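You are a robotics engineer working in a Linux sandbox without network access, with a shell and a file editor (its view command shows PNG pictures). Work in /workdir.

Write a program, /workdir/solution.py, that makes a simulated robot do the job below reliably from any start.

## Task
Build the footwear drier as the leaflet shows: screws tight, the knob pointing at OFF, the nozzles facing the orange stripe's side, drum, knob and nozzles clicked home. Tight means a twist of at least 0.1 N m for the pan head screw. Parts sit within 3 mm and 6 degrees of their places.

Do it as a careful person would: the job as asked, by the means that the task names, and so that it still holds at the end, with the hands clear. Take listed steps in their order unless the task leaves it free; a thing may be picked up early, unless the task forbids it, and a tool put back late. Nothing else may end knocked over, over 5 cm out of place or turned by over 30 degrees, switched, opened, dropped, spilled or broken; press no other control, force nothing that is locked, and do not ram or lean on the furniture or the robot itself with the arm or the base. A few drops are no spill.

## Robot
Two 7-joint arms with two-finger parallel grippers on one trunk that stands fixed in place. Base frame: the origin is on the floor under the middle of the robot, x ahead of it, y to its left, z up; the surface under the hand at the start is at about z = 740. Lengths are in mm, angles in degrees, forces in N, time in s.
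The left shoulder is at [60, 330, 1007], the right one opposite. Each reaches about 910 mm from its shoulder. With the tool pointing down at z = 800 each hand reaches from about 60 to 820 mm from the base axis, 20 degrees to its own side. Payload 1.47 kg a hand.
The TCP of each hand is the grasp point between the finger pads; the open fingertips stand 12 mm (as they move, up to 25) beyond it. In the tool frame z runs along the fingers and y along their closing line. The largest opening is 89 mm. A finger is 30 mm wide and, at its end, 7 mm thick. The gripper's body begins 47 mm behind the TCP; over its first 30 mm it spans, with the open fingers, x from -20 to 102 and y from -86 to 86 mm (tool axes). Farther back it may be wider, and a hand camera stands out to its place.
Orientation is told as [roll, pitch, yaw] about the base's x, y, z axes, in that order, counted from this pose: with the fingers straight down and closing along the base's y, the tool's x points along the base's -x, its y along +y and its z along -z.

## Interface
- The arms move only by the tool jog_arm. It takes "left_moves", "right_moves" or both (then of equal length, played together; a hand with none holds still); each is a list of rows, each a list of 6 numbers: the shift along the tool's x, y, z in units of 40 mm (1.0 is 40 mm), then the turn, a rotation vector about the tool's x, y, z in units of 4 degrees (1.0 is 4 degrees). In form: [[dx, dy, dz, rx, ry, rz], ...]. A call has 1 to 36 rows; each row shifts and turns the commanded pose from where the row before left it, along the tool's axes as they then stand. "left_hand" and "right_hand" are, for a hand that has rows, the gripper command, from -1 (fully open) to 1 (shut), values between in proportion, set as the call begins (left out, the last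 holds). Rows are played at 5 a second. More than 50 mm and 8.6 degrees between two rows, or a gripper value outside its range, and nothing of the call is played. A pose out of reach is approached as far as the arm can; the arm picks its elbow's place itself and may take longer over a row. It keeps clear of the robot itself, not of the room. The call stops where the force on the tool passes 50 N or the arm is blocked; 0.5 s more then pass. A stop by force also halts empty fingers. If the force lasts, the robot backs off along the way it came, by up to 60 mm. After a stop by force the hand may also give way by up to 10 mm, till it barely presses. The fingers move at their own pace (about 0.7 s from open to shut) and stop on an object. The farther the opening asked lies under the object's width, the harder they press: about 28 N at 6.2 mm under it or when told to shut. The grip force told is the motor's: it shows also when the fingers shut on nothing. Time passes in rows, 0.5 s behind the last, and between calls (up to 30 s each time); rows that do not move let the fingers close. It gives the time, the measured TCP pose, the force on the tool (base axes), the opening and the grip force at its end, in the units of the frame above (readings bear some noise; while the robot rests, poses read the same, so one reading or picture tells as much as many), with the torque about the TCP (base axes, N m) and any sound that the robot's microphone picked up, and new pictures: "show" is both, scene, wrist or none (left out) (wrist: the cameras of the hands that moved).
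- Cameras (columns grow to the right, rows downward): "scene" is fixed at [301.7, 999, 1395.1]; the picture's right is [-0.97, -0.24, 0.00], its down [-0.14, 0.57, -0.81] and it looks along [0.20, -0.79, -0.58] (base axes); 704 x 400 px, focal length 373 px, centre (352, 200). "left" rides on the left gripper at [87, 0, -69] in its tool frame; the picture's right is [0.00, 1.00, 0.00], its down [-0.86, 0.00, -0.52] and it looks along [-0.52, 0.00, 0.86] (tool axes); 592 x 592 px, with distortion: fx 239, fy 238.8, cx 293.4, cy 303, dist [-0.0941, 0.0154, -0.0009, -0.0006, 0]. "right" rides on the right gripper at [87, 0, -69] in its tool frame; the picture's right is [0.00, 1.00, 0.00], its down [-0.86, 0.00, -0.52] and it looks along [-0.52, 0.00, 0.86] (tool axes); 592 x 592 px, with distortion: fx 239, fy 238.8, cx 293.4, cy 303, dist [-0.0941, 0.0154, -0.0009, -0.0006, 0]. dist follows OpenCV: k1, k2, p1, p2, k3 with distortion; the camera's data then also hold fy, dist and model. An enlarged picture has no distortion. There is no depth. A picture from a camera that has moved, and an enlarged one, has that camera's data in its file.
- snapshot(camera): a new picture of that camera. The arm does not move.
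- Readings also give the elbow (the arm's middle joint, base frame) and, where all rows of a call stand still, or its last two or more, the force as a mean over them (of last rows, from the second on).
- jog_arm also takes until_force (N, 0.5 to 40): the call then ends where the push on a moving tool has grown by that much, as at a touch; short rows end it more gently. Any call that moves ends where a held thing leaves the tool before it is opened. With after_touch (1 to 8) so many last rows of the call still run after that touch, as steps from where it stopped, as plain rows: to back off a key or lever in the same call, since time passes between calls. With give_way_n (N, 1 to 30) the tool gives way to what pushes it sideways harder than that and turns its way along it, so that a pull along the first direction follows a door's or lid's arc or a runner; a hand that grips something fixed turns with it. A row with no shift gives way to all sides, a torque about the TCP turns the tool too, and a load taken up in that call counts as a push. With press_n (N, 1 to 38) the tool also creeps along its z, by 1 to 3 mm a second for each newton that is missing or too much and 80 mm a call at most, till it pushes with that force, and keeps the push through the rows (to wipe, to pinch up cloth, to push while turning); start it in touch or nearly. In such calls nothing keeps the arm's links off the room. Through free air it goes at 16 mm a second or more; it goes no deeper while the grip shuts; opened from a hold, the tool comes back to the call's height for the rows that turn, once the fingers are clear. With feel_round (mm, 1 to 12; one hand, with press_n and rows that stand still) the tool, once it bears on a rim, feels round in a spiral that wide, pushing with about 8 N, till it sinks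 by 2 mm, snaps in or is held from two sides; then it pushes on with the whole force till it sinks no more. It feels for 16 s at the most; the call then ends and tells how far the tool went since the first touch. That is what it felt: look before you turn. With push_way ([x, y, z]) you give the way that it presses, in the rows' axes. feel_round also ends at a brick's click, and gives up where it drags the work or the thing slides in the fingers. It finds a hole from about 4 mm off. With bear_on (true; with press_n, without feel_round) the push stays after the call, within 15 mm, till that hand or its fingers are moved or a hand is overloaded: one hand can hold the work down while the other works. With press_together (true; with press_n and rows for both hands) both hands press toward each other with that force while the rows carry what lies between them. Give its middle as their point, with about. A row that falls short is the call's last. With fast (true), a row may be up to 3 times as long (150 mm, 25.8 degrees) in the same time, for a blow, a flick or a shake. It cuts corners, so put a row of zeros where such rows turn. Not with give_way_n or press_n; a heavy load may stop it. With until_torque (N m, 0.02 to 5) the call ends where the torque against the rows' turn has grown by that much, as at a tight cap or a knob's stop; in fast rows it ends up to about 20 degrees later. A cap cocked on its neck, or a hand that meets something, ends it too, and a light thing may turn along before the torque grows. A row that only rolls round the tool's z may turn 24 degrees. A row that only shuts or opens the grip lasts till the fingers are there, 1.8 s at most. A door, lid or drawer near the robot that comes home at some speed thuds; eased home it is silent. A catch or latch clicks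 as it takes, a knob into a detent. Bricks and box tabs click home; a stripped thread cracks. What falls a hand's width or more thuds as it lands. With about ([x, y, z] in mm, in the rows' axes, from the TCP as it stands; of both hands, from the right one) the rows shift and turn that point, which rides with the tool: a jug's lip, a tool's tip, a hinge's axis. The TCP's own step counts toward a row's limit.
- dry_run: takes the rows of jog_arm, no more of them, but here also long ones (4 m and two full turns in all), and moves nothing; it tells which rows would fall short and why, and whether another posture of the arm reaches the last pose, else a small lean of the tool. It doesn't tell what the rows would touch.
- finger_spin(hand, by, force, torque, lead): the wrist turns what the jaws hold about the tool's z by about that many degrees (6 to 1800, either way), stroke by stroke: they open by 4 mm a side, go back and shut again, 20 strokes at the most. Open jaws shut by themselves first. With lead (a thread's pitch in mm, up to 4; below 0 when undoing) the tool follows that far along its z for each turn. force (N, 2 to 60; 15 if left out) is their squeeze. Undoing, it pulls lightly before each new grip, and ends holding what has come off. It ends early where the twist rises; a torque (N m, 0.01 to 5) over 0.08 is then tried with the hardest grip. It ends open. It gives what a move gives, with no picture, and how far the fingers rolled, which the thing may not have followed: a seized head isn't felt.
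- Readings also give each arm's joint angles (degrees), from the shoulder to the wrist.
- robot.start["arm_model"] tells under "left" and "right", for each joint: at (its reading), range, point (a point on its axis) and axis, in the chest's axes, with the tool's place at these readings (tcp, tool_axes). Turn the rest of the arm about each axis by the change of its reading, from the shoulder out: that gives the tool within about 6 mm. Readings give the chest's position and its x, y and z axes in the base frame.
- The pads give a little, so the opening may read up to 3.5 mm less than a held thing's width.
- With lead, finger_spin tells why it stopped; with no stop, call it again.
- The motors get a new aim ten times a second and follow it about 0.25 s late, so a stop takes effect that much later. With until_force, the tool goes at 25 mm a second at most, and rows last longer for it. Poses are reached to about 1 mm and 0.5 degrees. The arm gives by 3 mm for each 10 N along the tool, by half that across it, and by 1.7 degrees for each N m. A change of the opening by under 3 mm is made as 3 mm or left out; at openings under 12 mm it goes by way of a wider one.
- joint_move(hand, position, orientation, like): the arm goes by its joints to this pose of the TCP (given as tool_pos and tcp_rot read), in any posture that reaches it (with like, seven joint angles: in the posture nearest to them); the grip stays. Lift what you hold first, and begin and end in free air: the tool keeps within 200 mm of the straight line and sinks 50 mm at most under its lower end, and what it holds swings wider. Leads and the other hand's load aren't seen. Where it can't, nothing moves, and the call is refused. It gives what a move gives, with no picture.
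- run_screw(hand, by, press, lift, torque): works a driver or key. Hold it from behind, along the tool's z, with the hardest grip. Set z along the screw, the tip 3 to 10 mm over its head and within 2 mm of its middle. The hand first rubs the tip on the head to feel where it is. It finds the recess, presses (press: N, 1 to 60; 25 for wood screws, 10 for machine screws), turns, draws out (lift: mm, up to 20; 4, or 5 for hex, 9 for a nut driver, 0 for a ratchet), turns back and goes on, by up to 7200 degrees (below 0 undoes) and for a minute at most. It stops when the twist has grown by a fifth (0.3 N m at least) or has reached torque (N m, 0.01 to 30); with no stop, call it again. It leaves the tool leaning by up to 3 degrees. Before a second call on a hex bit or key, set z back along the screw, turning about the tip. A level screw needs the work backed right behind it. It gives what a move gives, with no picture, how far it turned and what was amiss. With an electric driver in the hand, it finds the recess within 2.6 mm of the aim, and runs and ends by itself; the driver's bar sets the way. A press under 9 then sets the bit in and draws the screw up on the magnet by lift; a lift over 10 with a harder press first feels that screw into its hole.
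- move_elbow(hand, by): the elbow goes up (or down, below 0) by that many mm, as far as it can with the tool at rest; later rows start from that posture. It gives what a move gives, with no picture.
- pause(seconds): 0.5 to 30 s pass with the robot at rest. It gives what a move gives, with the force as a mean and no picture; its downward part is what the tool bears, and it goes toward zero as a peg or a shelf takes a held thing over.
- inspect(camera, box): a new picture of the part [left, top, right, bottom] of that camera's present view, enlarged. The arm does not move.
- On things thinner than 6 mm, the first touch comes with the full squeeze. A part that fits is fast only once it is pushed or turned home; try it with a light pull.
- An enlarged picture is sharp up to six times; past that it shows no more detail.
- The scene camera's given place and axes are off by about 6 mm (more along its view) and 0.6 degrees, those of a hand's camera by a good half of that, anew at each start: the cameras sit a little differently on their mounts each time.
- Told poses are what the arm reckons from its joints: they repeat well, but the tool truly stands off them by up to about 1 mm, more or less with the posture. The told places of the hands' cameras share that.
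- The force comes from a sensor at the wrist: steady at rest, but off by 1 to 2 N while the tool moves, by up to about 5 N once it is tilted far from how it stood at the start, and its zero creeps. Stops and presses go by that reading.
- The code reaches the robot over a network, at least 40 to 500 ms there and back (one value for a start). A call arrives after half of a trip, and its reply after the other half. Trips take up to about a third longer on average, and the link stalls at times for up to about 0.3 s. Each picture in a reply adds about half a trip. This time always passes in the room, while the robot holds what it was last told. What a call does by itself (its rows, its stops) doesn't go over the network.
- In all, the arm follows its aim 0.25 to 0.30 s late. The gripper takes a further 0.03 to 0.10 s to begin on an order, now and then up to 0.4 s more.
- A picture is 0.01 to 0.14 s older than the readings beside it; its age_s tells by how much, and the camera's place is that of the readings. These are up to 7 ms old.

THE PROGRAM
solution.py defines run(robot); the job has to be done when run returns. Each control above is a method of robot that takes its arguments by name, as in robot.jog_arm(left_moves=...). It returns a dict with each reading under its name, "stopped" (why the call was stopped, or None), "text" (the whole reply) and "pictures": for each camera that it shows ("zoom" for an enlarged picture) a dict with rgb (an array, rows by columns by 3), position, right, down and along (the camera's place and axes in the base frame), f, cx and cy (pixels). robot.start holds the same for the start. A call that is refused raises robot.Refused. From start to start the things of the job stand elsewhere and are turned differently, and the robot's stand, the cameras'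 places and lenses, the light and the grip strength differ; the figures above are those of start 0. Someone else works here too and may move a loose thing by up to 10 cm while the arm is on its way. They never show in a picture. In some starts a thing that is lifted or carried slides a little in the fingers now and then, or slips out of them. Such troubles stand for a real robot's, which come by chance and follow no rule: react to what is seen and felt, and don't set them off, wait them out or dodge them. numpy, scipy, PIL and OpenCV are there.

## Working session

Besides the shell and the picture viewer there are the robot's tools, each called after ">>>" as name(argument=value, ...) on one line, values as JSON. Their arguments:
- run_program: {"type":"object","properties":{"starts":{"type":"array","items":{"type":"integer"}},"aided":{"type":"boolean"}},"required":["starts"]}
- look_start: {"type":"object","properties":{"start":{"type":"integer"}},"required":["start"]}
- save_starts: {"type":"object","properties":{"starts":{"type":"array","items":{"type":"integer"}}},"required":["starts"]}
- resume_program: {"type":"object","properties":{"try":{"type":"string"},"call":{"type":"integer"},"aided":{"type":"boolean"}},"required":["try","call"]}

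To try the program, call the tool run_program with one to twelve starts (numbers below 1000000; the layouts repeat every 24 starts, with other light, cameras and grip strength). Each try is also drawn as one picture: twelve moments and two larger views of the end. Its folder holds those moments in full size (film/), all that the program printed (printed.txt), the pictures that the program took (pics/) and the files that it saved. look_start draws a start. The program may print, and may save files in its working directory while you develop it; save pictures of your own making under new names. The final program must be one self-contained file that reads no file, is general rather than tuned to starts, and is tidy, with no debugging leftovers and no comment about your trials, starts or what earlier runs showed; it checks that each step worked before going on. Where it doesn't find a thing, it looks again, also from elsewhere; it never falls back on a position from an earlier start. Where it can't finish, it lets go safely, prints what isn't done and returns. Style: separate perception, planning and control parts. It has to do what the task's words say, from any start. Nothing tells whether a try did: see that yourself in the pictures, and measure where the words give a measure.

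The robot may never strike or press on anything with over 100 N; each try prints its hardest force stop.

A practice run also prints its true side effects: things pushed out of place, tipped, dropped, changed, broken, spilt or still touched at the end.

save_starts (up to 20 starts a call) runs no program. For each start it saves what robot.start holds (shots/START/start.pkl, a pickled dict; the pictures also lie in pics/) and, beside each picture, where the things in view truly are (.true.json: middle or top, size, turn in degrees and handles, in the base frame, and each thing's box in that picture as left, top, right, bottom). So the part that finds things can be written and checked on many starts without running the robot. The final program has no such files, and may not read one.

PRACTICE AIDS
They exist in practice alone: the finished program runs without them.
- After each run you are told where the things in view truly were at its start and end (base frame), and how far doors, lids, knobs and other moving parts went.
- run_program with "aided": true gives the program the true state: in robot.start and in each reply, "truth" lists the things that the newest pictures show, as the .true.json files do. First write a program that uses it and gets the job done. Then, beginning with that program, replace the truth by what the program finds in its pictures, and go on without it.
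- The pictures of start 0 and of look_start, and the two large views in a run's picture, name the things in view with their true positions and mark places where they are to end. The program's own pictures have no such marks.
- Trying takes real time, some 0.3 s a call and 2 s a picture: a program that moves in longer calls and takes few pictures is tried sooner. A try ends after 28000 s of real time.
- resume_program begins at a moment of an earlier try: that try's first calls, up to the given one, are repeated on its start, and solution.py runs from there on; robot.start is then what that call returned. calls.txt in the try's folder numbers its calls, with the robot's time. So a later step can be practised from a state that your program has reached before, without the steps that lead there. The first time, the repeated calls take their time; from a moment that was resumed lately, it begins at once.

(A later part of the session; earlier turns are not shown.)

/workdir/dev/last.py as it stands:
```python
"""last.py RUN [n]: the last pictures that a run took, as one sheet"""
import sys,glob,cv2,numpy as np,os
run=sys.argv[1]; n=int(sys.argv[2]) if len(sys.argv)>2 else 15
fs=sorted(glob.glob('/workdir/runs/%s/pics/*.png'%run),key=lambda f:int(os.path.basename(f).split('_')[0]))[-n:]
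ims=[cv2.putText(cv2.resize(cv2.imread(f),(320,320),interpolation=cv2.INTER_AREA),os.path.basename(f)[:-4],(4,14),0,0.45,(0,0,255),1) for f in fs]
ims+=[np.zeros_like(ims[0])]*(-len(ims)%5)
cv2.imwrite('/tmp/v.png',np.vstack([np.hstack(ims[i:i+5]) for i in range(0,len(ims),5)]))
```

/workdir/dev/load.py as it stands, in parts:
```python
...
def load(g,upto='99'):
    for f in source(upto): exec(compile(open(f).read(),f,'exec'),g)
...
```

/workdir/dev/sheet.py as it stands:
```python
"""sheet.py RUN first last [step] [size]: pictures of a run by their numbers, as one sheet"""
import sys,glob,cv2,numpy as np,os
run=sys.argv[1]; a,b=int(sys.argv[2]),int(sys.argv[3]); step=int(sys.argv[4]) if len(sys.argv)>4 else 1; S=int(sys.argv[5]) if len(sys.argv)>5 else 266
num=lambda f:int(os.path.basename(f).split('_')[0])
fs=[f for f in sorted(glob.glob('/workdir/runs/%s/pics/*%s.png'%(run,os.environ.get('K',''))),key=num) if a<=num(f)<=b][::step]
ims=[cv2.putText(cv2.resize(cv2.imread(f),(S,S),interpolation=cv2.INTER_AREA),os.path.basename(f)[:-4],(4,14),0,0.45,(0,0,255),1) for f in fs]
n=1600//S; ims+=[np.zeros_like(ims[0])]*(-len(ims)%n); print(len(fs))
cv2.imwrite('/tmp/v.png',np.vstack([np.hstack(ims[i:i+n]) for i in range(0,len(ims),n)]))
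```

View /tmp/v.png

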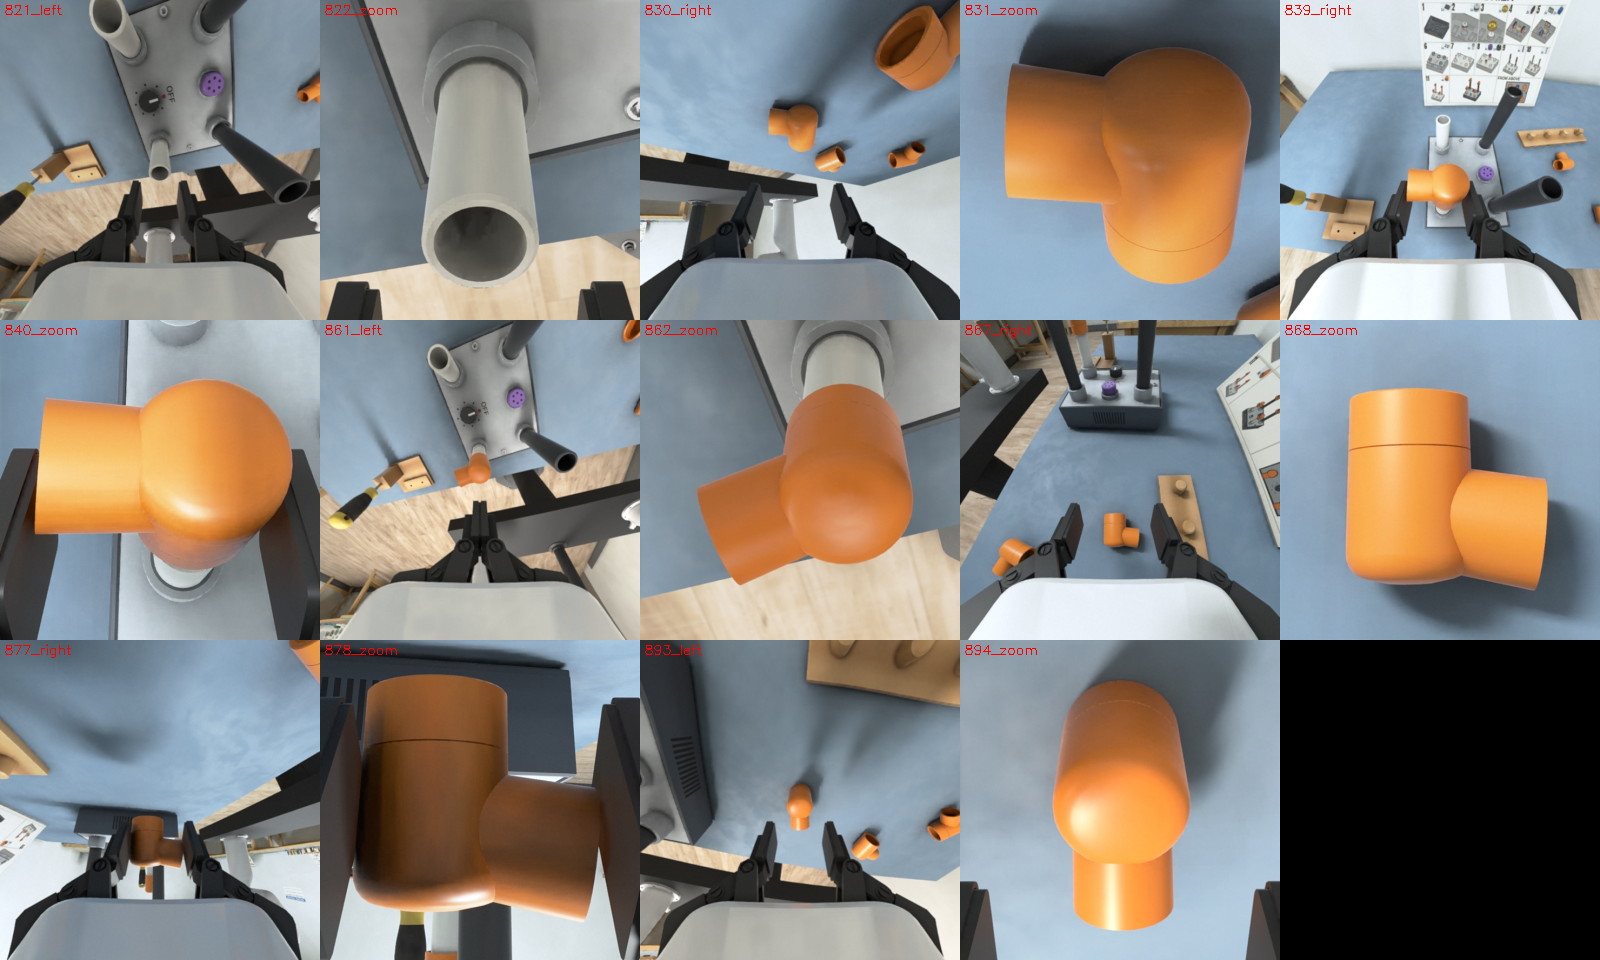

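```bash
cd /workdir; python3 dev/sheet.py 047_start224 895 985 1 266; ls runs/047_start224/pics | grep json | sort -n | awk -F_ '$1>=895 && $1<=985' | while read f; do echo -n "$f "; python3 -c "import json,sys; d=json.load(open('runs/047_start224/pics/$f')); print(d['position'], d['along'], d['right'])"; done
```

```text
30
902_left.json [624.1, 161.9, 1042.1] [-0.0326, 0.5174, -0.8551] [-0.998, -0.0638, -0.0006]
903_zoom.json [624.1, 161.9, 1042.1] [-0.0325, 0.5174, -0.8552] [-0.998, -0.0638, -0.0007]
921_left.json [701.8, 227.3, 1083.0] [-0.5089, 0.1334, -0.8505] [-0.2597, -0.9657, 0.004]
922_zoom.json [701.8, 227.3, 1083.0] [-0.5089, 0.1334, -0.8505] [-0.2597, -0.9657, 0.0039]
925_left.json [454.2, -198.1, 952.0] [0.4257, 0.0143, -0.9048] [-0.1369, -0.9873, -0.08]
926_zoom.json [454.2, -198.1, 951.9] [0.4256, 0.0143, -0.9048] [-0.137, -0.9873, -0.08]
936_left.json [680.6, 117.0, 1075.8] [-0.4477, 0.2595, -0.8556] [-0.4985, -0.8669, -0.0021]
937_zoom.json [680.6, 117.0, 1075.8] [-0.4478, 0.2595, -0.8556] [-0.4985, -0.8669, -0.0021]
938_zoom.json [680.6, 117.0, 1075.8] [-0.4478, 0.2595, -0.8556] [-0.4985, -0.8669, -0.0021]
939_zoom.json [680.6, 117.0, 1075.8] [-0.4478, 0.2595, -0.8556] [-0.4985, -0.8669, -0.0021]
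940_zoom.json [680.6, 117.0, 1075.8] [-0.4478, 0.2595, -0.8556] [-0.4985, -0.8669, -0.0021]
941_zoom.json [680.6, 117.0, 1075.8] [-0.4478, 0.2595, -0.8556] [-0.4985, -0.8669, -0.0021]
942_zoom.json [680.6, 117.0, 1075.8] [-0.4478, 0.2595, -0.8556] [-0.4984, -0.8669, -0.0021]
943_zoom.json [680.6, 117.0, 1075.8] [-0.4478, 0.2595, -0.8556] [-0.4985, -0.8669, -0.0021]
944_zoom.json [680.6, 117.0, 1075.8] [-0.4478, 0.2595, -0.8556] [-0.4985, -0.8669, -0.0021]
945_zoom.json [680.6, 117.0, 1075.8] [-0.4478, 0.2595, -0.8556] [-0.4985, -0.8669, -0.0021]
946_zoom.json [680.6, 117.0, 1075.8] [-0.4478, 0.2595, -0.8556] [-0.4985, -0.8669, -0.0021]
949_left.json [444.1, 450.6, 990.7] [-0.0031, -0.0219, -0.9998] [1.0, -0.0024, -0.003]
950_zoom.json [444.1, 450.6, 990.7] [-0.0031, -0.0219, -0.9998] [1.0, -0.0024, -0.003]
951_zoom.json [444.1, 450.6, 990.7] [-0.0031, -0.0219, -0.9998] [1.0, -0.0024, -0.003]
955_left.json [492.4, 53.4, 951.0] [-0.2719, -0.0008, -0.9623] [-0.0007, -1.0, 0.001]
956_zoom.json [492.4, 53.4, 951.0] [-0.2719, -0.0008, -0.9623] [-0.0007, -1.0, 0.001]
960_left.json [407.1, -33.8, 990.4] [0.2562, 0.4445, -0.8583] [-0.8681, 0.4965, -0.002]
961_zoom.json [407.1, -33.8, 990.4] [0.2562, 0.4445, -0.8583] [-0.8681, 0.4965, -0.002]
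965_left.json [424.0, 698.9, 1163.7] [-0.0532, 0.0026, -0.9986] [0.0013, -1.0, -0.0027]
968_left.json [663.9, 578.8, 1162.5] [-0.054, 0.0028, -0.9986] [0.0009, -1.0, -0.0029]
971_left.json [443.4, 419.3, 1161.5] [-0.0536, 0.0028, -0.9986] [0.0011, -1.0, -0.0028]
974_left.json [703.7, 299.2, 1161.3] [-0.0542, 0.0028, -0.9985] [0.0015, -1.0, -0.003]
978_left.json [443.4, 129.4, 1162.0] [-0.0548, 0.0033, -0.9985] [0.0017, -1.0, -0.0033]
981_left.json [663.8, 59.0, 1161.3] [-0.0546, 0.0033, -0.9985] [0.0015, -1.0, -0.0033]
```

View /tmp/v.png

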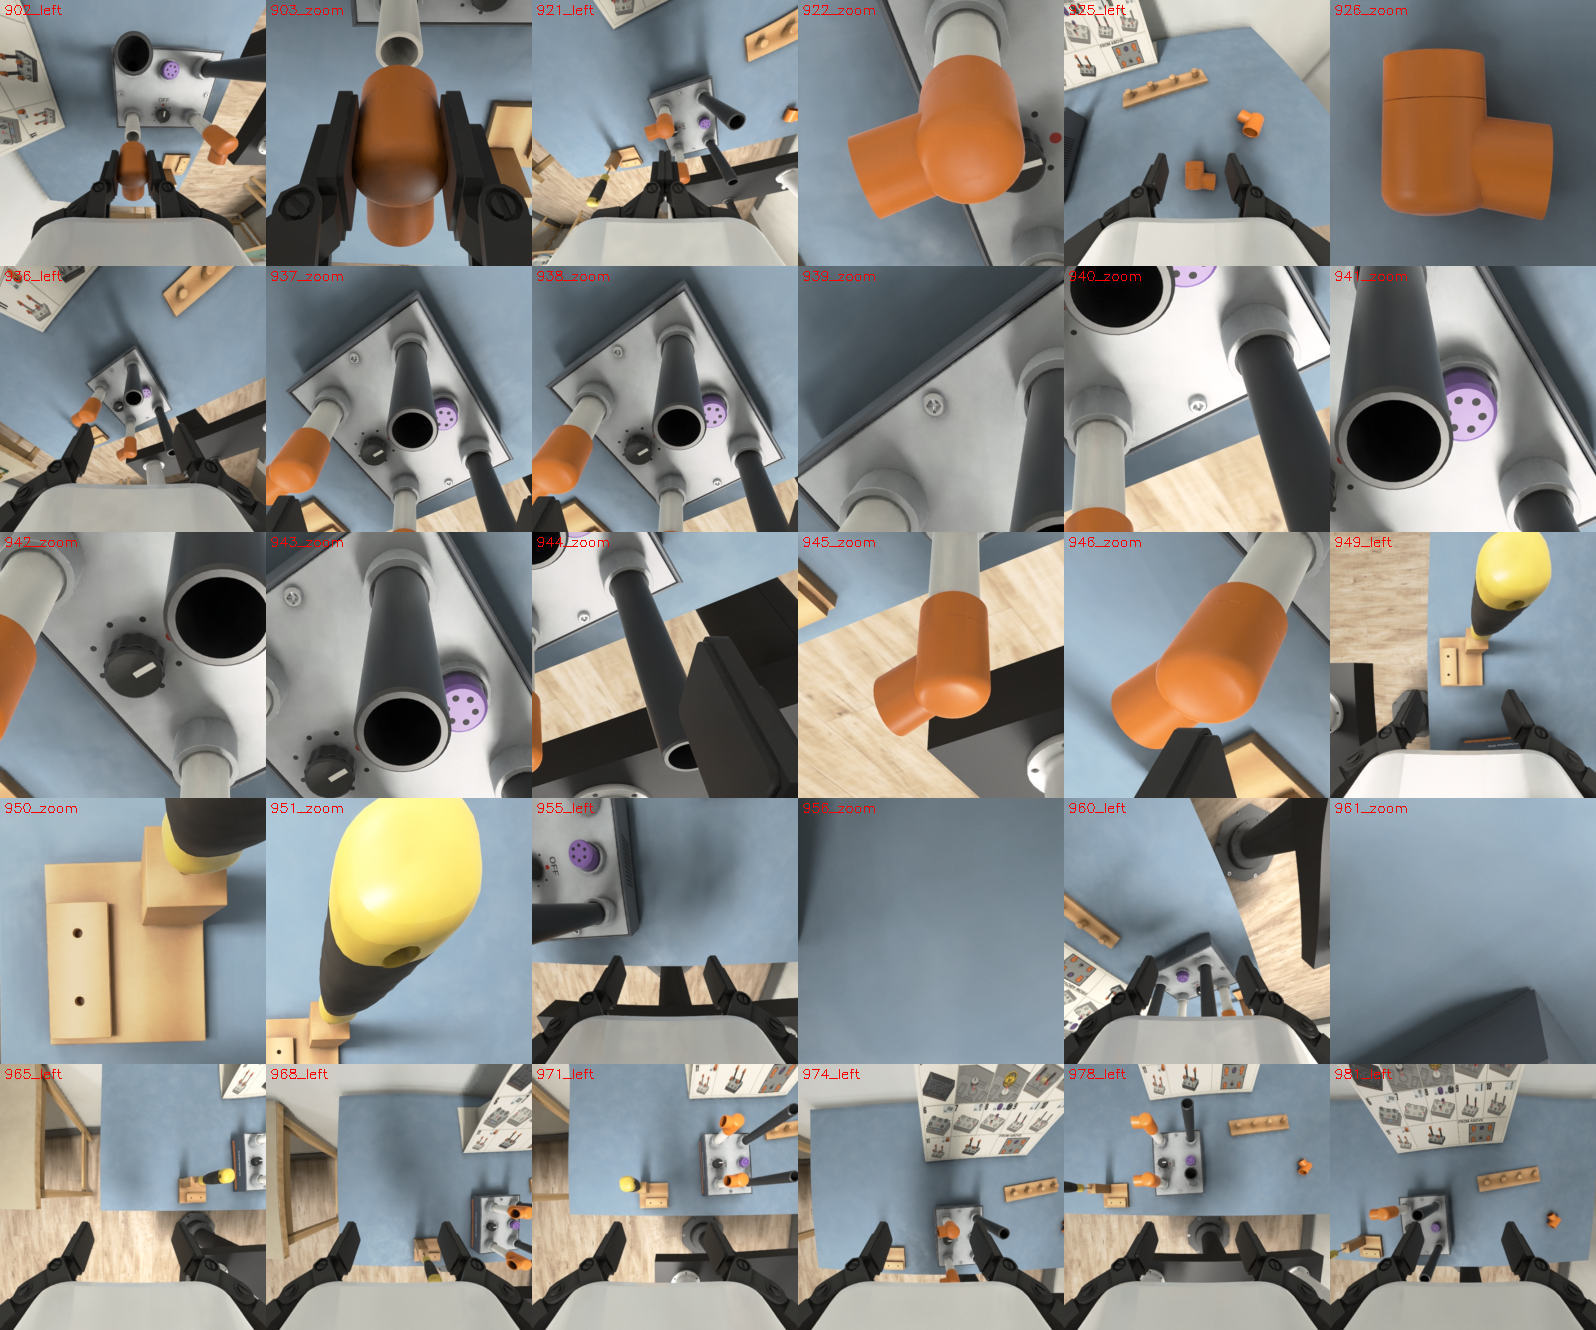

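```bash
cd /workdir; ls runs/047_start230/pics | grep png | sort -n | tail -190 | tr '\n' ' '; python3 - <<'E'
import glob,os,cv2,numpy as np
num=lambda f:int(os.path.basename(f).split('_')[0])
fs=sorted(glob.glob('/workdir/runs/047_start230/pics/*.png'),key=num)
fs=[f for f in fs if 'zoom' not in f][-72:]
S=200
ims=[cv2.putText(cv2.resize(cv2.imread(f),(S,S),interpolation=cv2.INTER_AREA),os.path.basename(f)[:-4],(4,14),0,0.45,(0,0,255),1) for f in fs]
n=9; ims+=[np.zeros_like(ims[0])]*(-len(ims)%n)
cv2.imwrite('/tmp/v.png',np.vstack([np.hstack(ims[i:i+n]) for i in range(0,len(ims),n)]))
E
grep -n "NOZZLE" -A8 dev/src/25_kinds.py | head -60
```

```text
610_left.png 611_zoom.png 612_zoom.png 613_zoom.png 614_zoom.png 617_left.png 618_zoom.png 621_left.png 622_zoom.png 626_left.png 627_zoom.png 628_zoom.png 634_left.png 635_zoom.png 643_left.png 644_zoom.png 651_left.png 652_zoom.png 655_left.png 656_zoom.png 660_left.png 661_zoom.png 691_left.png 692_zoom.png 697_left.png 698_zoom.png 706_left.png 707_zoom.png 717_left.png 718_zoom.png 722_left.png 723_zoom.png 731_left.png 732_zoom.png 741_left.png 742_zoom.png 752_left.png 753_zoom.png 756_left.png 757_zoom.png 766_left.png 767_zoom.png 776_left.png 777_zoom.png 783_right.png 784_zoom.png 792_right.png 793_zoom.png 802_right.png 803_zoom.png 809_right.png 810_zoom.png 821_right.png 822_zoom.png 831_right.png 832_zoom.png 838_right.png 839_zoom.png 847_right.png 848_zoom.png 857_right.png 858_zoom.png 862_right.png 863_zoom.png 872_right.png 873_zoom.png 894_left.png 895_zoom.png 902_right.png 903_zoom.png 911_right.png 912_zoom.png 928_left.png 929_zoom.png 940_left.png 941_zoom.png 942_zoom.png 943_zoom.png 944_zoom.png 945_zoom.png 946_zoom.png 947_zoom.png 948_zoom.png 949_zoom.png 950_zoom.png 956_left.png 957_zoom.png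 958_zoom.png 966_left.png 967_zoom.png 971_left.png 972_zoom.png 980_left.png 981_zoom.png 993_right.png 994_zoom.png 1006_right.png 1007_zoom.png 1008_zoom.png 1009_zoom.png 1010_zoom.png 1011_zoom.png 1012_zoom.png 1013_zoom.png 1014_zoom.png 1015_zoom.png 1016_zoom.png 1024_left.png 1025_zoom.png 1026_zoom.png 1033_left.png 1034_zoom.png 1037_left.png 1038_zoom.png 1042_right.png 1043_zoom.png 1054_left.png 1059_left.png 1062_left.png 1066_left.png 1073_left.png 1076_left.png 1081_right.png 1084_right.png 1087_right.png 1091_right.png 1094_right.png 1095_zoom.png 1096_zoom.png 1097_zoom.png 1098_zoom.png 1099_zoom.png 1100_zoom.png 1101_zoom.png 1102_zoom.png 1103_zoom.png 1104_zoom.png 1110_left.png 1111_zoom.png 1112_zoom.png 1117_left.png 1118_zoom.png 1121_left.png 1122_zoom.png 1125_left.png 1126_zoom.png 1132_right.png 1133_zoom.png 1142_right.png 1143_zoom.png 1154_left.png 1155_zoom.png 1162_left.png 1163_zoom.png 1181_left.png 1182_zoom.png 1190_right.png 1191_zoom.png 1199_right.png 1200_zoom.png 1219_left.png 1220_zoom.png 1228_right.png 1229_zoom.png 1236_right.png 1237_zoom.png 1250_left.png 1251_zoom.png 1258_left.png 1259_zoom.png 1268_left.png 1269_zoom.png 1276_left.png 1277_zoom.png 1294_left.png 1295_zoom.png 1300_left.png 1301_zoom.png 1302_zoom.png 1306_left.png 1307_zoom.png 1308_zoom.png 1309_zoom.png 1310_zoom.png 1311_zoom.png 1312_zoom.png 1313_zoom.png 1314_zoom.png 1315_zoom.png 1316_zoom.png 88:NOZZLE = Kind("nozzle", nozzle_shape(), "orange wood", downs=(-Z, bearing(-4.6), bearing(184.6)),
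89-              odd_downs=((0, 0.05, 1), Y, (0, -0.73, -0.68), (0, -0.98, 0.19)),
90-              pinches=across(33, 16, 26, line=X) + [((0, -10, 21.5), Y, 53, 0.5), ((0, 0, 7), Y, 33, 1.5),
91-                                                    ((0, -24, 32.7), X, 26.5, 1.5), ((0, 0, 23), Z, 46, 2.0)])
92-DRIVER = Kind("screwdriver", driver_shape(), "yellow dark", ROUND, [X], [-Z], across(32, 180))
93-JIG = Kind("jig", jig_shape(), "wood orange", decks=[11.5, 19.7], also="pale red yellow",
94-           holes=[((*at, 19.7), (8.2,)) for at in JIG_HOLES])
95-RACK = Kind("rack", Shape([block(250, 60, 0, 10)] + [peg(9, 10, 32, (x, 0), 2) for x in (-96, -32, 32, 96)]),
96-            "wood orange", spins_of(2), decks=[10])
--
103:INVENTORY = [EASEL, CASE, PLATE, RACK, JIG, DRIVER, *[LONG_PIPE] * 2, *[SHORT_PIPE] * 2, *[NOZZLE] * 4, *[HEATER] * 2,
104-             FILTER, TIMER, DRUM, POD, MOTOR, KNOB, *[SCREW] * 2]
105-
106-
107-class Thing(Body):
108-    """A thing of the job. One that is built in, or held, rides on its base."""
109-
110-    def __init__(self, kind):
111-        self.kind, self.shape = kind, kind.shape
```

View /tmp/v.png

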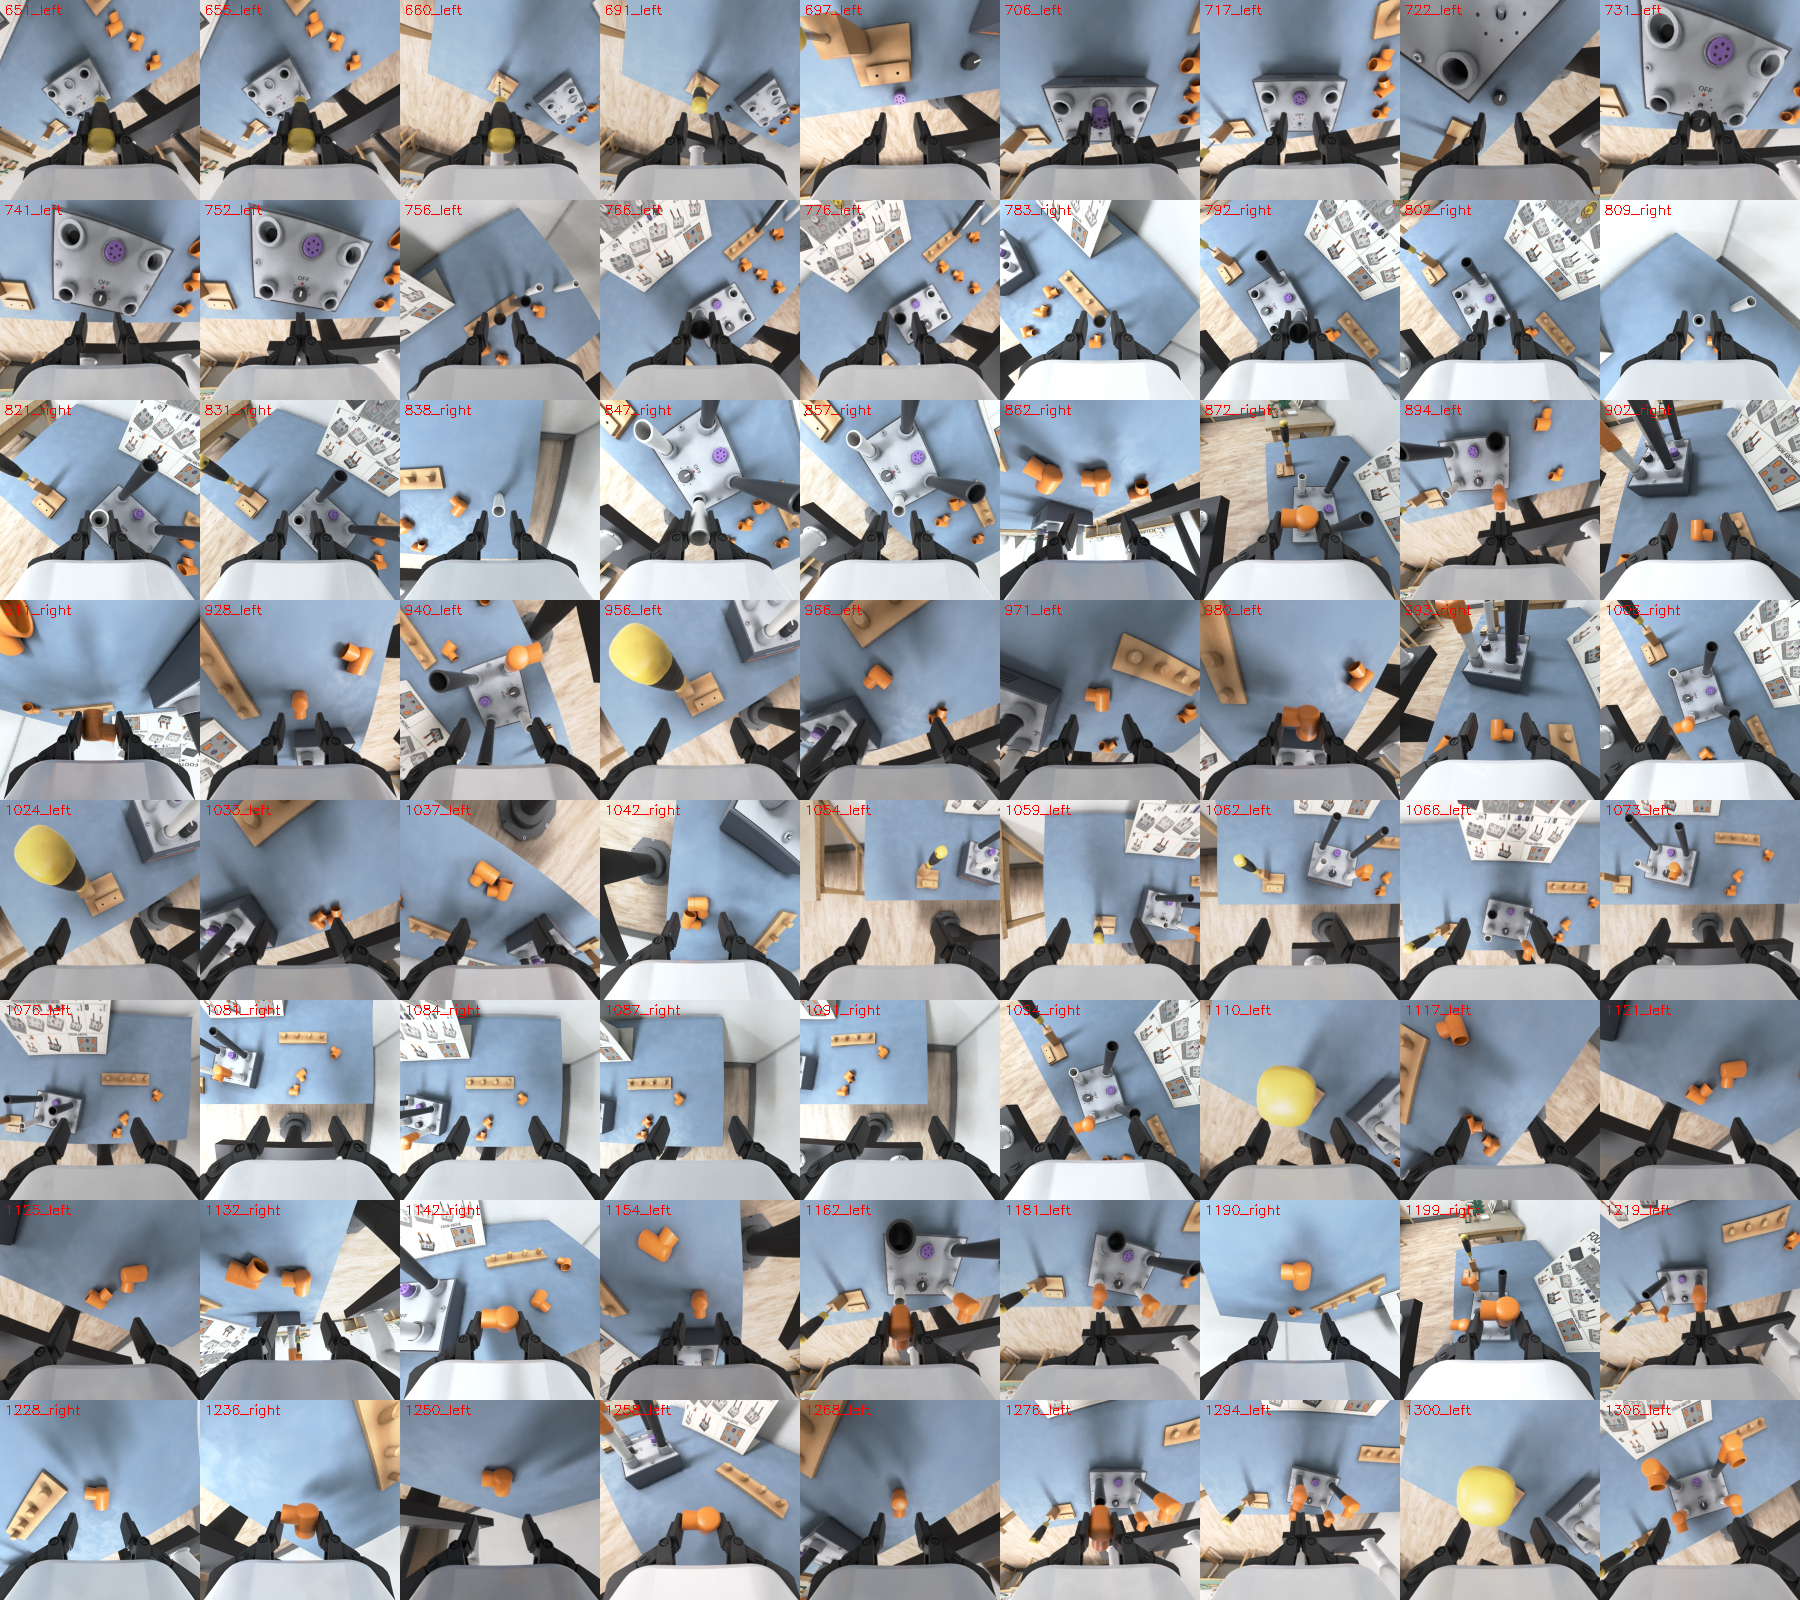

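```bash
cd /workdir; cat dev/replay.py | head -60; cat dev/hook.py; python3 dev/last.py 047_start222 50
```

```text
"""exec(open('/workdir/dev/replay.py').read()); W,thing,views,truth,arms = replay('028_start0',601)"""
import sys; sys.path.insert(0,'/workdir/dev')
from load import *
load(globals(),'70')
_NAMES = {'drier case': CASE, 'socket plate': PLATE, 'blower motor': MOTOR, 'blower drum': DRUM, 'heater block': HEATER, 'air filter': FILTER, 'clockwork timer': TIMER, 'scent pod': POD, 'timer knob': KNOB, 'long pipe': LONG_PIPE, 'short pipe': SHORT_PIPE, 'pan head screw': SCREW, 'air nozzle': NOZZLE}
def wrap(d): return (d + 180) % 360 - 180
def dumps(run,tag=''): return sorted(glob.glob('/workdir/runs/%s/d/*_%s*.pkl'%(run,tag)))
def replay(run,n=None,tag=''):
    f=run if n is None else glob.glob('/workdir/runs/%s/d/%04d_%s*.pkl'%(run,n,tag))[0]
    d=pickle.load(open(f,'rb')); st=d['state']; W=World(); W.edges=st['edges']
    arms=[Arm.__new__(Arm) for _ in st['arms']]; de=lambda r: None if r is None else (arms if r[0]=='a' else W.things)[r[1]]
    for t,(l,b,fo,*more) in zip(W.things,st['things']):
        t.local,t.base,t.found=l,de(b),fo
        if more: t.__dict__.update(more[0])
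    for a,x in zip(arms,st['arms']): a.__dict__.update(x); a.load=de(x['load'])
    views=[]
    for x in d['views']:
        v=View.__new__(View); v.__dict__.update(x); v.rgb=cv2.imdecode(x['rgb'],1); v.screens=[Body(hand_shape(o),p) for p,o in x['screens']]
        if x['labels'] is not None: v.labels=cv2.imdecode(x['labels'],0)
        views.append(v)
    for v in views:
        if 'subject' not in v.__dict__: v.subject=None if v.labels is not None else W.things[d['index']].heart
    W.st=st
    J=Job.__new__(Job); H=Hands.__new__(Hands); H.holster=Seat(DRIVER, W.one(JIG), shift(*HOLSTER, 11.5), entry=73); H.arms=arms; H.world=W; H.misses=collections.Counter(); H.shunned=st['shunned']
    g=globals(); w0,h0=g['World'],g['Hands']; g['World']=lambda: W; g['Hands']=lambda *a: H
    try: J.__init__(None)
    finally: g['World'],g['Hands']=w0,h0
    for s,(t,c) in zip([s for _,_,ss in J.steps for s in ss if s],st['seats']): s.thing,s.sunk=de(t),c
    W.job=J
    return W,None if d['index'] is None else W.things[d['index']],views,d['truth'],arms
def err(thing,truth):
    c=[t for t in truth if _NAMES.get(t['name']) is thing.kind]
    if not c: return None
    t=min(c,key=lambda t: norm(t['centre']-thing.centre))
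    return np.r_[thing.centre-t['centre'],wrap(heading(thing.pose[:3,0])-t['yaw']) if len(thing.kind.spins)==1 else 0,angle_between(thing.pose[:3,2],Z)-t.get('tilt',0)]


# ---------------- development hook: logging, records for replay, saved states ----------------
import os, re, pickle, time, resource, traceback
_LOG = open('log.txt', 'w', buffering=1); _S = dict(t=0, n=0, truth=[], job=None, views=[])
def wrap(d): return (d + 180) % 360 - 180
def r1(x, n=1): return np.round(np.asarray(x, float), n).tolist()
def log(*a): print('%6.1f #%d' % (_S['t'], _S['n']), *a, file=_LOG)
_NAMES = {'drier case': CASE, 'socket plate': PLATE, 'blower motor': MOTOR, 'blower drum': DRUM, 'heater block': HEATER, 'air filter': FILTER, 'clockwork timer': TIMER, 'scent pod': POD, 'timer knob': KNOB, 'long pipe': LONG_PIPE, 'short pipe': SHORT_PIPE, 'pan head screw': SCREW, 'air nozzle': NOZZLE}
def err(thing):
    c = [t for t in _S['truth'] if _NAMES.get(t['name']) is thing.kind]
    if not c or thing.local is None: return ''
    t = min(c, key=lambda t: norm(t['centre'] - thing.centre))
    return 'ERR%s tilt %d/%s' % (r1(thing.centre - t['centre']), angle_between(thing.pose[:3, 2], Z), t.get('tilt', 0)) + (' yaw%+d' % wrap(heading(thing.pose[:3, 0]) - t['yaw']) if len(thing.kind.spins) == 1 else '')
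_CALLS = open('calls.log', 'w', buffering=1); _SEEN = set()
def _strays(truth):
    w = _S['job'].world
    for t in truth:
        c = [x for x in w.things if x.kind is _NAMES.get(t['name']) and x.local is not None]
        if c and len(c) == len(w.all_of(c[0].kind)):
            x = min(c, key=lambda x: norm(x.centre - t['centre'])); key = (t['name'], *np.round(np.array(t['centre']) / 10))
            if norm(x.centre - t['centre']) > 7 and key not in _SEEN: _SEEN.add(key); log('STRAY', t['name'], 'is', r1(t['centre'], 0), 'tilt', t.get('tilt'), 'yaw', t['yaw'], 'believed', r1(x.centre, 0), 'held' if isinstance(x.base, Arm) else 'seated' if x.base else 'loose')
_call0 = Arm._call
def _call(self, name, **k):
    if _S['t'] > 5200: log('TIME CAP'); raise KeyboardInterrupt
    try: r = _call0(self, name, **k)
    except Trouble as t: log('REFUSED', t); raise
    _S['n'] += 1; _S['t'] = r.get('time_s', _S['t'])
    if r.get('truth'): _S['truth'] = r['truth'] + (_S['truth'] if name == 'inspect' else [])
    if name == 'snapshot': _strays(r.get('truth') or [])
    if name not in ('snapshot', 'inspect'):
        print(_S['n'], _S['t'], name, self.side[0], {a: len(b) if a.endswith('moves') else b for a, b in k.items()}, *(r.get(self.side + '_' + a) for a in ('tool_pos', 'tcp_rot', 'wrist_force', 'opening', 'joint angles', 'elbow')), r.get('stopped'), r.get('heard'), [l for l in r.get('text', '').splitlines() if not re.match(r'[a-z_ ]+: ', l)], file=_CALLS)
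    o = {a: b for a, b in k.items() if a in ('until_force', 'press_n', 'by')}; s = self.side
    if 'pictures' in r and name in ('snapshot', 'inspect'): return r
    if o or r.get('stopped') or r.get('heard'):
        log('   .', s[0], name[:4], *('%s=%.3g' % (a[:5], b) for a, b in o.items()), r[s + '_tool_pos'], 'F', r[s + '_wrist_force'], 'o', r[s + '_opening'], 'TOUCH' if 'as much as was asked' in (r.get('stopped') or '') else (r.get('stopped') or '')[:90], r.get('heard') or '', r.get('turned') or '')
    return r
Arm._call = _call
def _wrap(cls, name, before=None, after=None):
    f = getattr(cls, name)
    def g(*a, **k):
        t = time.process_time(); pre = before(*a, **k) if before else None
        r = f(*a, **k)
        if after: log(after(r, pre, *a, **k), '[%.0fs]' % (time.process_time() - t) if time.process_time() - t > 3 else '')
        return r
    setattr(cls, name, g)
def desc(m):
    if not m: return 'NONE'
    a, b = m.start @ m.grip, m.goal @ m.grip; P = Posture(m.arm.shoulder, np.array([a, b]))
    return '%s %s c%.1f w%d lean %d/%d tw %d/%d %s->%s %s' % (m.thing.kind.name, m.arm.side[0], m.cost, m.width, angle_between(a[:3, 2], -Z), angle_between(b[:3, 2], -Z), *P.twist, r1(a[:3, 3], 0), r1(b[:3, 3], 0), 'FINAL' if m.final else '')
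_fit0 = fit; _FITS = []
def fit(*a, **k):
    r = _fit0(*a, **k); _FITS.append(round(r[1], 2)); return r
def dump(tag, world, thing, views):
    """everything needed to repeat a fit offline"""
    def v(x):
        x = copy.copy(x); d = dict(x.__dict__, rgb=cv2.imencode('.png', x.rgb)[1], screens=[(b.pose, next(o for o in range(100) if hand_shape(o) is b.shape)) for b in x.screens])
        if x.labels is not None: d['labels'] = cv2.imencode('.png', x.labels)[1]
        return d
    os.makedirs('d', exist_ok=True)
    pickle.dump(dict(state=state(_S['job']), index=thing and world.things.index(thing), views=[v(x) for x in views], truth=_S['truth']), open('d/%04d_%s.pkl' % (_S['n'], tag), 'wb'))
def state(job):
    w, arms = job.world, job.hands.arms; ref = lambda b: None if b is None else ('a', arms.index(b)) if b in arms else ('t', w.things.index(b))
    seats = [s for _, _, ss in job.steps for s in ss if s]
    return dict(edges=w.edges, things=[(t.local, ref(t.base), t.found, dict(fast=t.fast)) for t in w.things], seats=[(ref(s.thing), s.sunk) for s in seats], shunned=job.hands.shunned,
                arms=[{k: ref(x) if k == 'load' else x for k, x in a.__dict__.items() if k != 'robot'} for a in arms], n=_S['n'], step=_S.get('step'))
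def restore(job, st):
    w, arms = job.world, job.hands.arms; de = lambda r: None if r is None else (arms if r[0] == 'a' else w.things)[r[1]]
    w.edges = st['edges']; job.hands.shunned[:] = st['shunned']
    for t, (l, b, f, m) in zip(w.things, st['things']): t.local, t.base, t.found, t.fast = l, de(b), f, m['fast']
    for s, (t, c) in zip([s for _, _, ss in job.steps for s in ss if s], st['seats']): s.thing, s.sunk = de(t), c
    for a, d in zip(arms, st['arms']): a.__dict__.update(d); a.load = de(d['load'])
def _pre(tag):
    def pre(w, thing, views, **k): dump(tag, w, thing, views); _FITS.clear(); return thing.pose.copy()
    return pre
def _delta(pre, t): return r1(np.r_[t.centre - carry(pre, t.shape.centre), twist_of(inv(pre) @ t.kind.turned_like(t.pose, pre))[3:]])
_wrap(World, 'locate', _pre('locate'), lambda r, pre, w, t, v: '  locate %s %.2f at %s d%s %s' % (t.kind.name, r, r1(t.heart, 0), _delta(pre, t), err(t)))
_wrap(World, 'refit_held', _pre('held'), lambda r, pre, w, t, v: '  held %s %s d%s %s' % (t.kind.name, _FITS, _delta(pre, t), err(t)))
_wrap(World, 'measure', _pre('measure'), lambda r, pre, w, t, v, **k: '  measure %s %s d%s %s' % (t.kind.name, _FITS[:3] + [max(_FITS[3:])] * (len(_FITS) > 3) if len(_FITS) > 3 else _FITS, _delta(pre, t), err(t)))
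_wrap(World, 'refit', lambda w, t, v: t.pose.copy(), lambda r, pre, w, t, v: '    refit %s %s %s d%s %s' % (t.kind.name, r, _FITS[-1], _delta(pre, t), err(t)))
_wrap(World, 'discover', lambda w, v, k: len(k) > 4 and dump('survey', w, None, v), lambda r, pre, w, v, k: 'discover; missing %s' % [t.kind.name for t in w.missing()] if len(k) > 4 else '')
_wrap(Hands, 'grasp', lambda h, m: log('GRASP', desc(m)), lambda r, pre, h, m: '  grasped %s o %.1f' % (r, m.arm.opening))
_wrap(Hands, 'insert', lambda h, a, s, g: log(' insert: tool z at place %.1f entry %.1f loose %.1f idle %.1f' % ((g @ inv(a.load.local))[2, 3] - s.lowest, s.entry, s.loose, a.idle_force)))
_wrap(Hands, 'click', lambda h, s: log(' click', s.kind.name))
_wrap(Hands, 'drag', lambda h, a, p: log(' drag', r1(p[0][:2, 3], 0), r1(p[-1][:2, 3], 0), round(gap(p[0], p[-1])[1])))
_wrap(Hands, 'check', lambda h, t, s: log('CHECK', t.kind.name))
_wrap(Hands, 'drive', None, lambda r, pre, h, m, s: '  driven fast %s sunk %.1f' % (s.thing.fast, s.sunk))
_wrap(Hands, 'examine', lambda h, t: log('EXAMINE', t.kind.name, r1(t.heart, 0)))
_wrap(Hands, 'comb', lambda h, t, s: log('COMB', r1(s, 0)))
_wrap(Hands, 'survey', lambda h, *a: log('SURVEY', a))
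_wrap(Hands, 'nudge', lambda h, s: log('NUDGE', s.thing.kind.name, s.arm.side[0], 'c%.1f' % s.cost, r1(s.thing.heart, 0), r1(s.start[:3, 3], 0), r1(s.end[:3, 3], 0)))
_wrap(Hands, 'rake', lambda h, s, f: log('RAKE', r1(s.heart, 0)))
_wrap(World, 'review', lambda w, v: dump('review', w, None, v), lambda r, pre, w, v: 'REVIEW; missing %s' % [t.kind.name for t in w.missing()])
_wrap(Arm, 'unwind', lambda h, *a: log('UNWIND'))
_wrap(Planner, 'toward', None, lambda r, pre, p, *a: ' plan ' + ('ok' if r else 'NONE ' + p.kind.name))
_t0 = Trouble.__init__
def _trouble(self, *a): Exception.__init__(self, *a); log('TROUBLE', *a); dump('trouble', _S['job'].world, None, [])
Trouble.__init__ = _trouble
_do0 = Job.do
def _do(self, step, seat):
    index = [(s, x) for _, s, xs in self.steps for x in xs].index((step, seat)); _S['step'] = index
    if index > _S.get('stop', 99): raise KeyboardInterrupt
    if index > _S.get('far', -1):
        _S['far'] = index
        log('STEP', index, step.__name__, seat.kind.name if seat else '', 'cpu %.0f rss %d' % (time.process_time(), resource.getrusage(0).ru_maxrss / 1000))
        dump('step%d' % index, self.world, None, [])
    return _do0(step, seat)
Job.do = _do
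def run(robot):
    resumed = robot.start.get('time_s', 0) > 1
    if resumed:
        st = pickle.load(open(open('/workdir/dev/resume.txt').read().strip(), 'rb'))['state']
        s0 = pickle.load(open('/workdir/shots/0/start.pkl', 'rb')); robot.start = {**s0, **{k: v for k, v in robot.start.items() if k != 'pictures'}}
    job = _S['job'] = Job(robot)
    if os.path.exists('/workdir/dev/stop.txt'): _S['stop'] = int(open('/workdir/dev/stop.txt').read())
    if resumed: restore(job, st); _S['far'], _S['n'] = st['step'] - 1, st['n']
    try: job.run()
    except KeyboardInterrupt: pass
    except Exception: log('CRASH', traceback.format_exc()); raise
    log('END cpu %.0f rss %d' % (time.process_time(), resource.getrusage(0).ru_maxrss / 1000))
```

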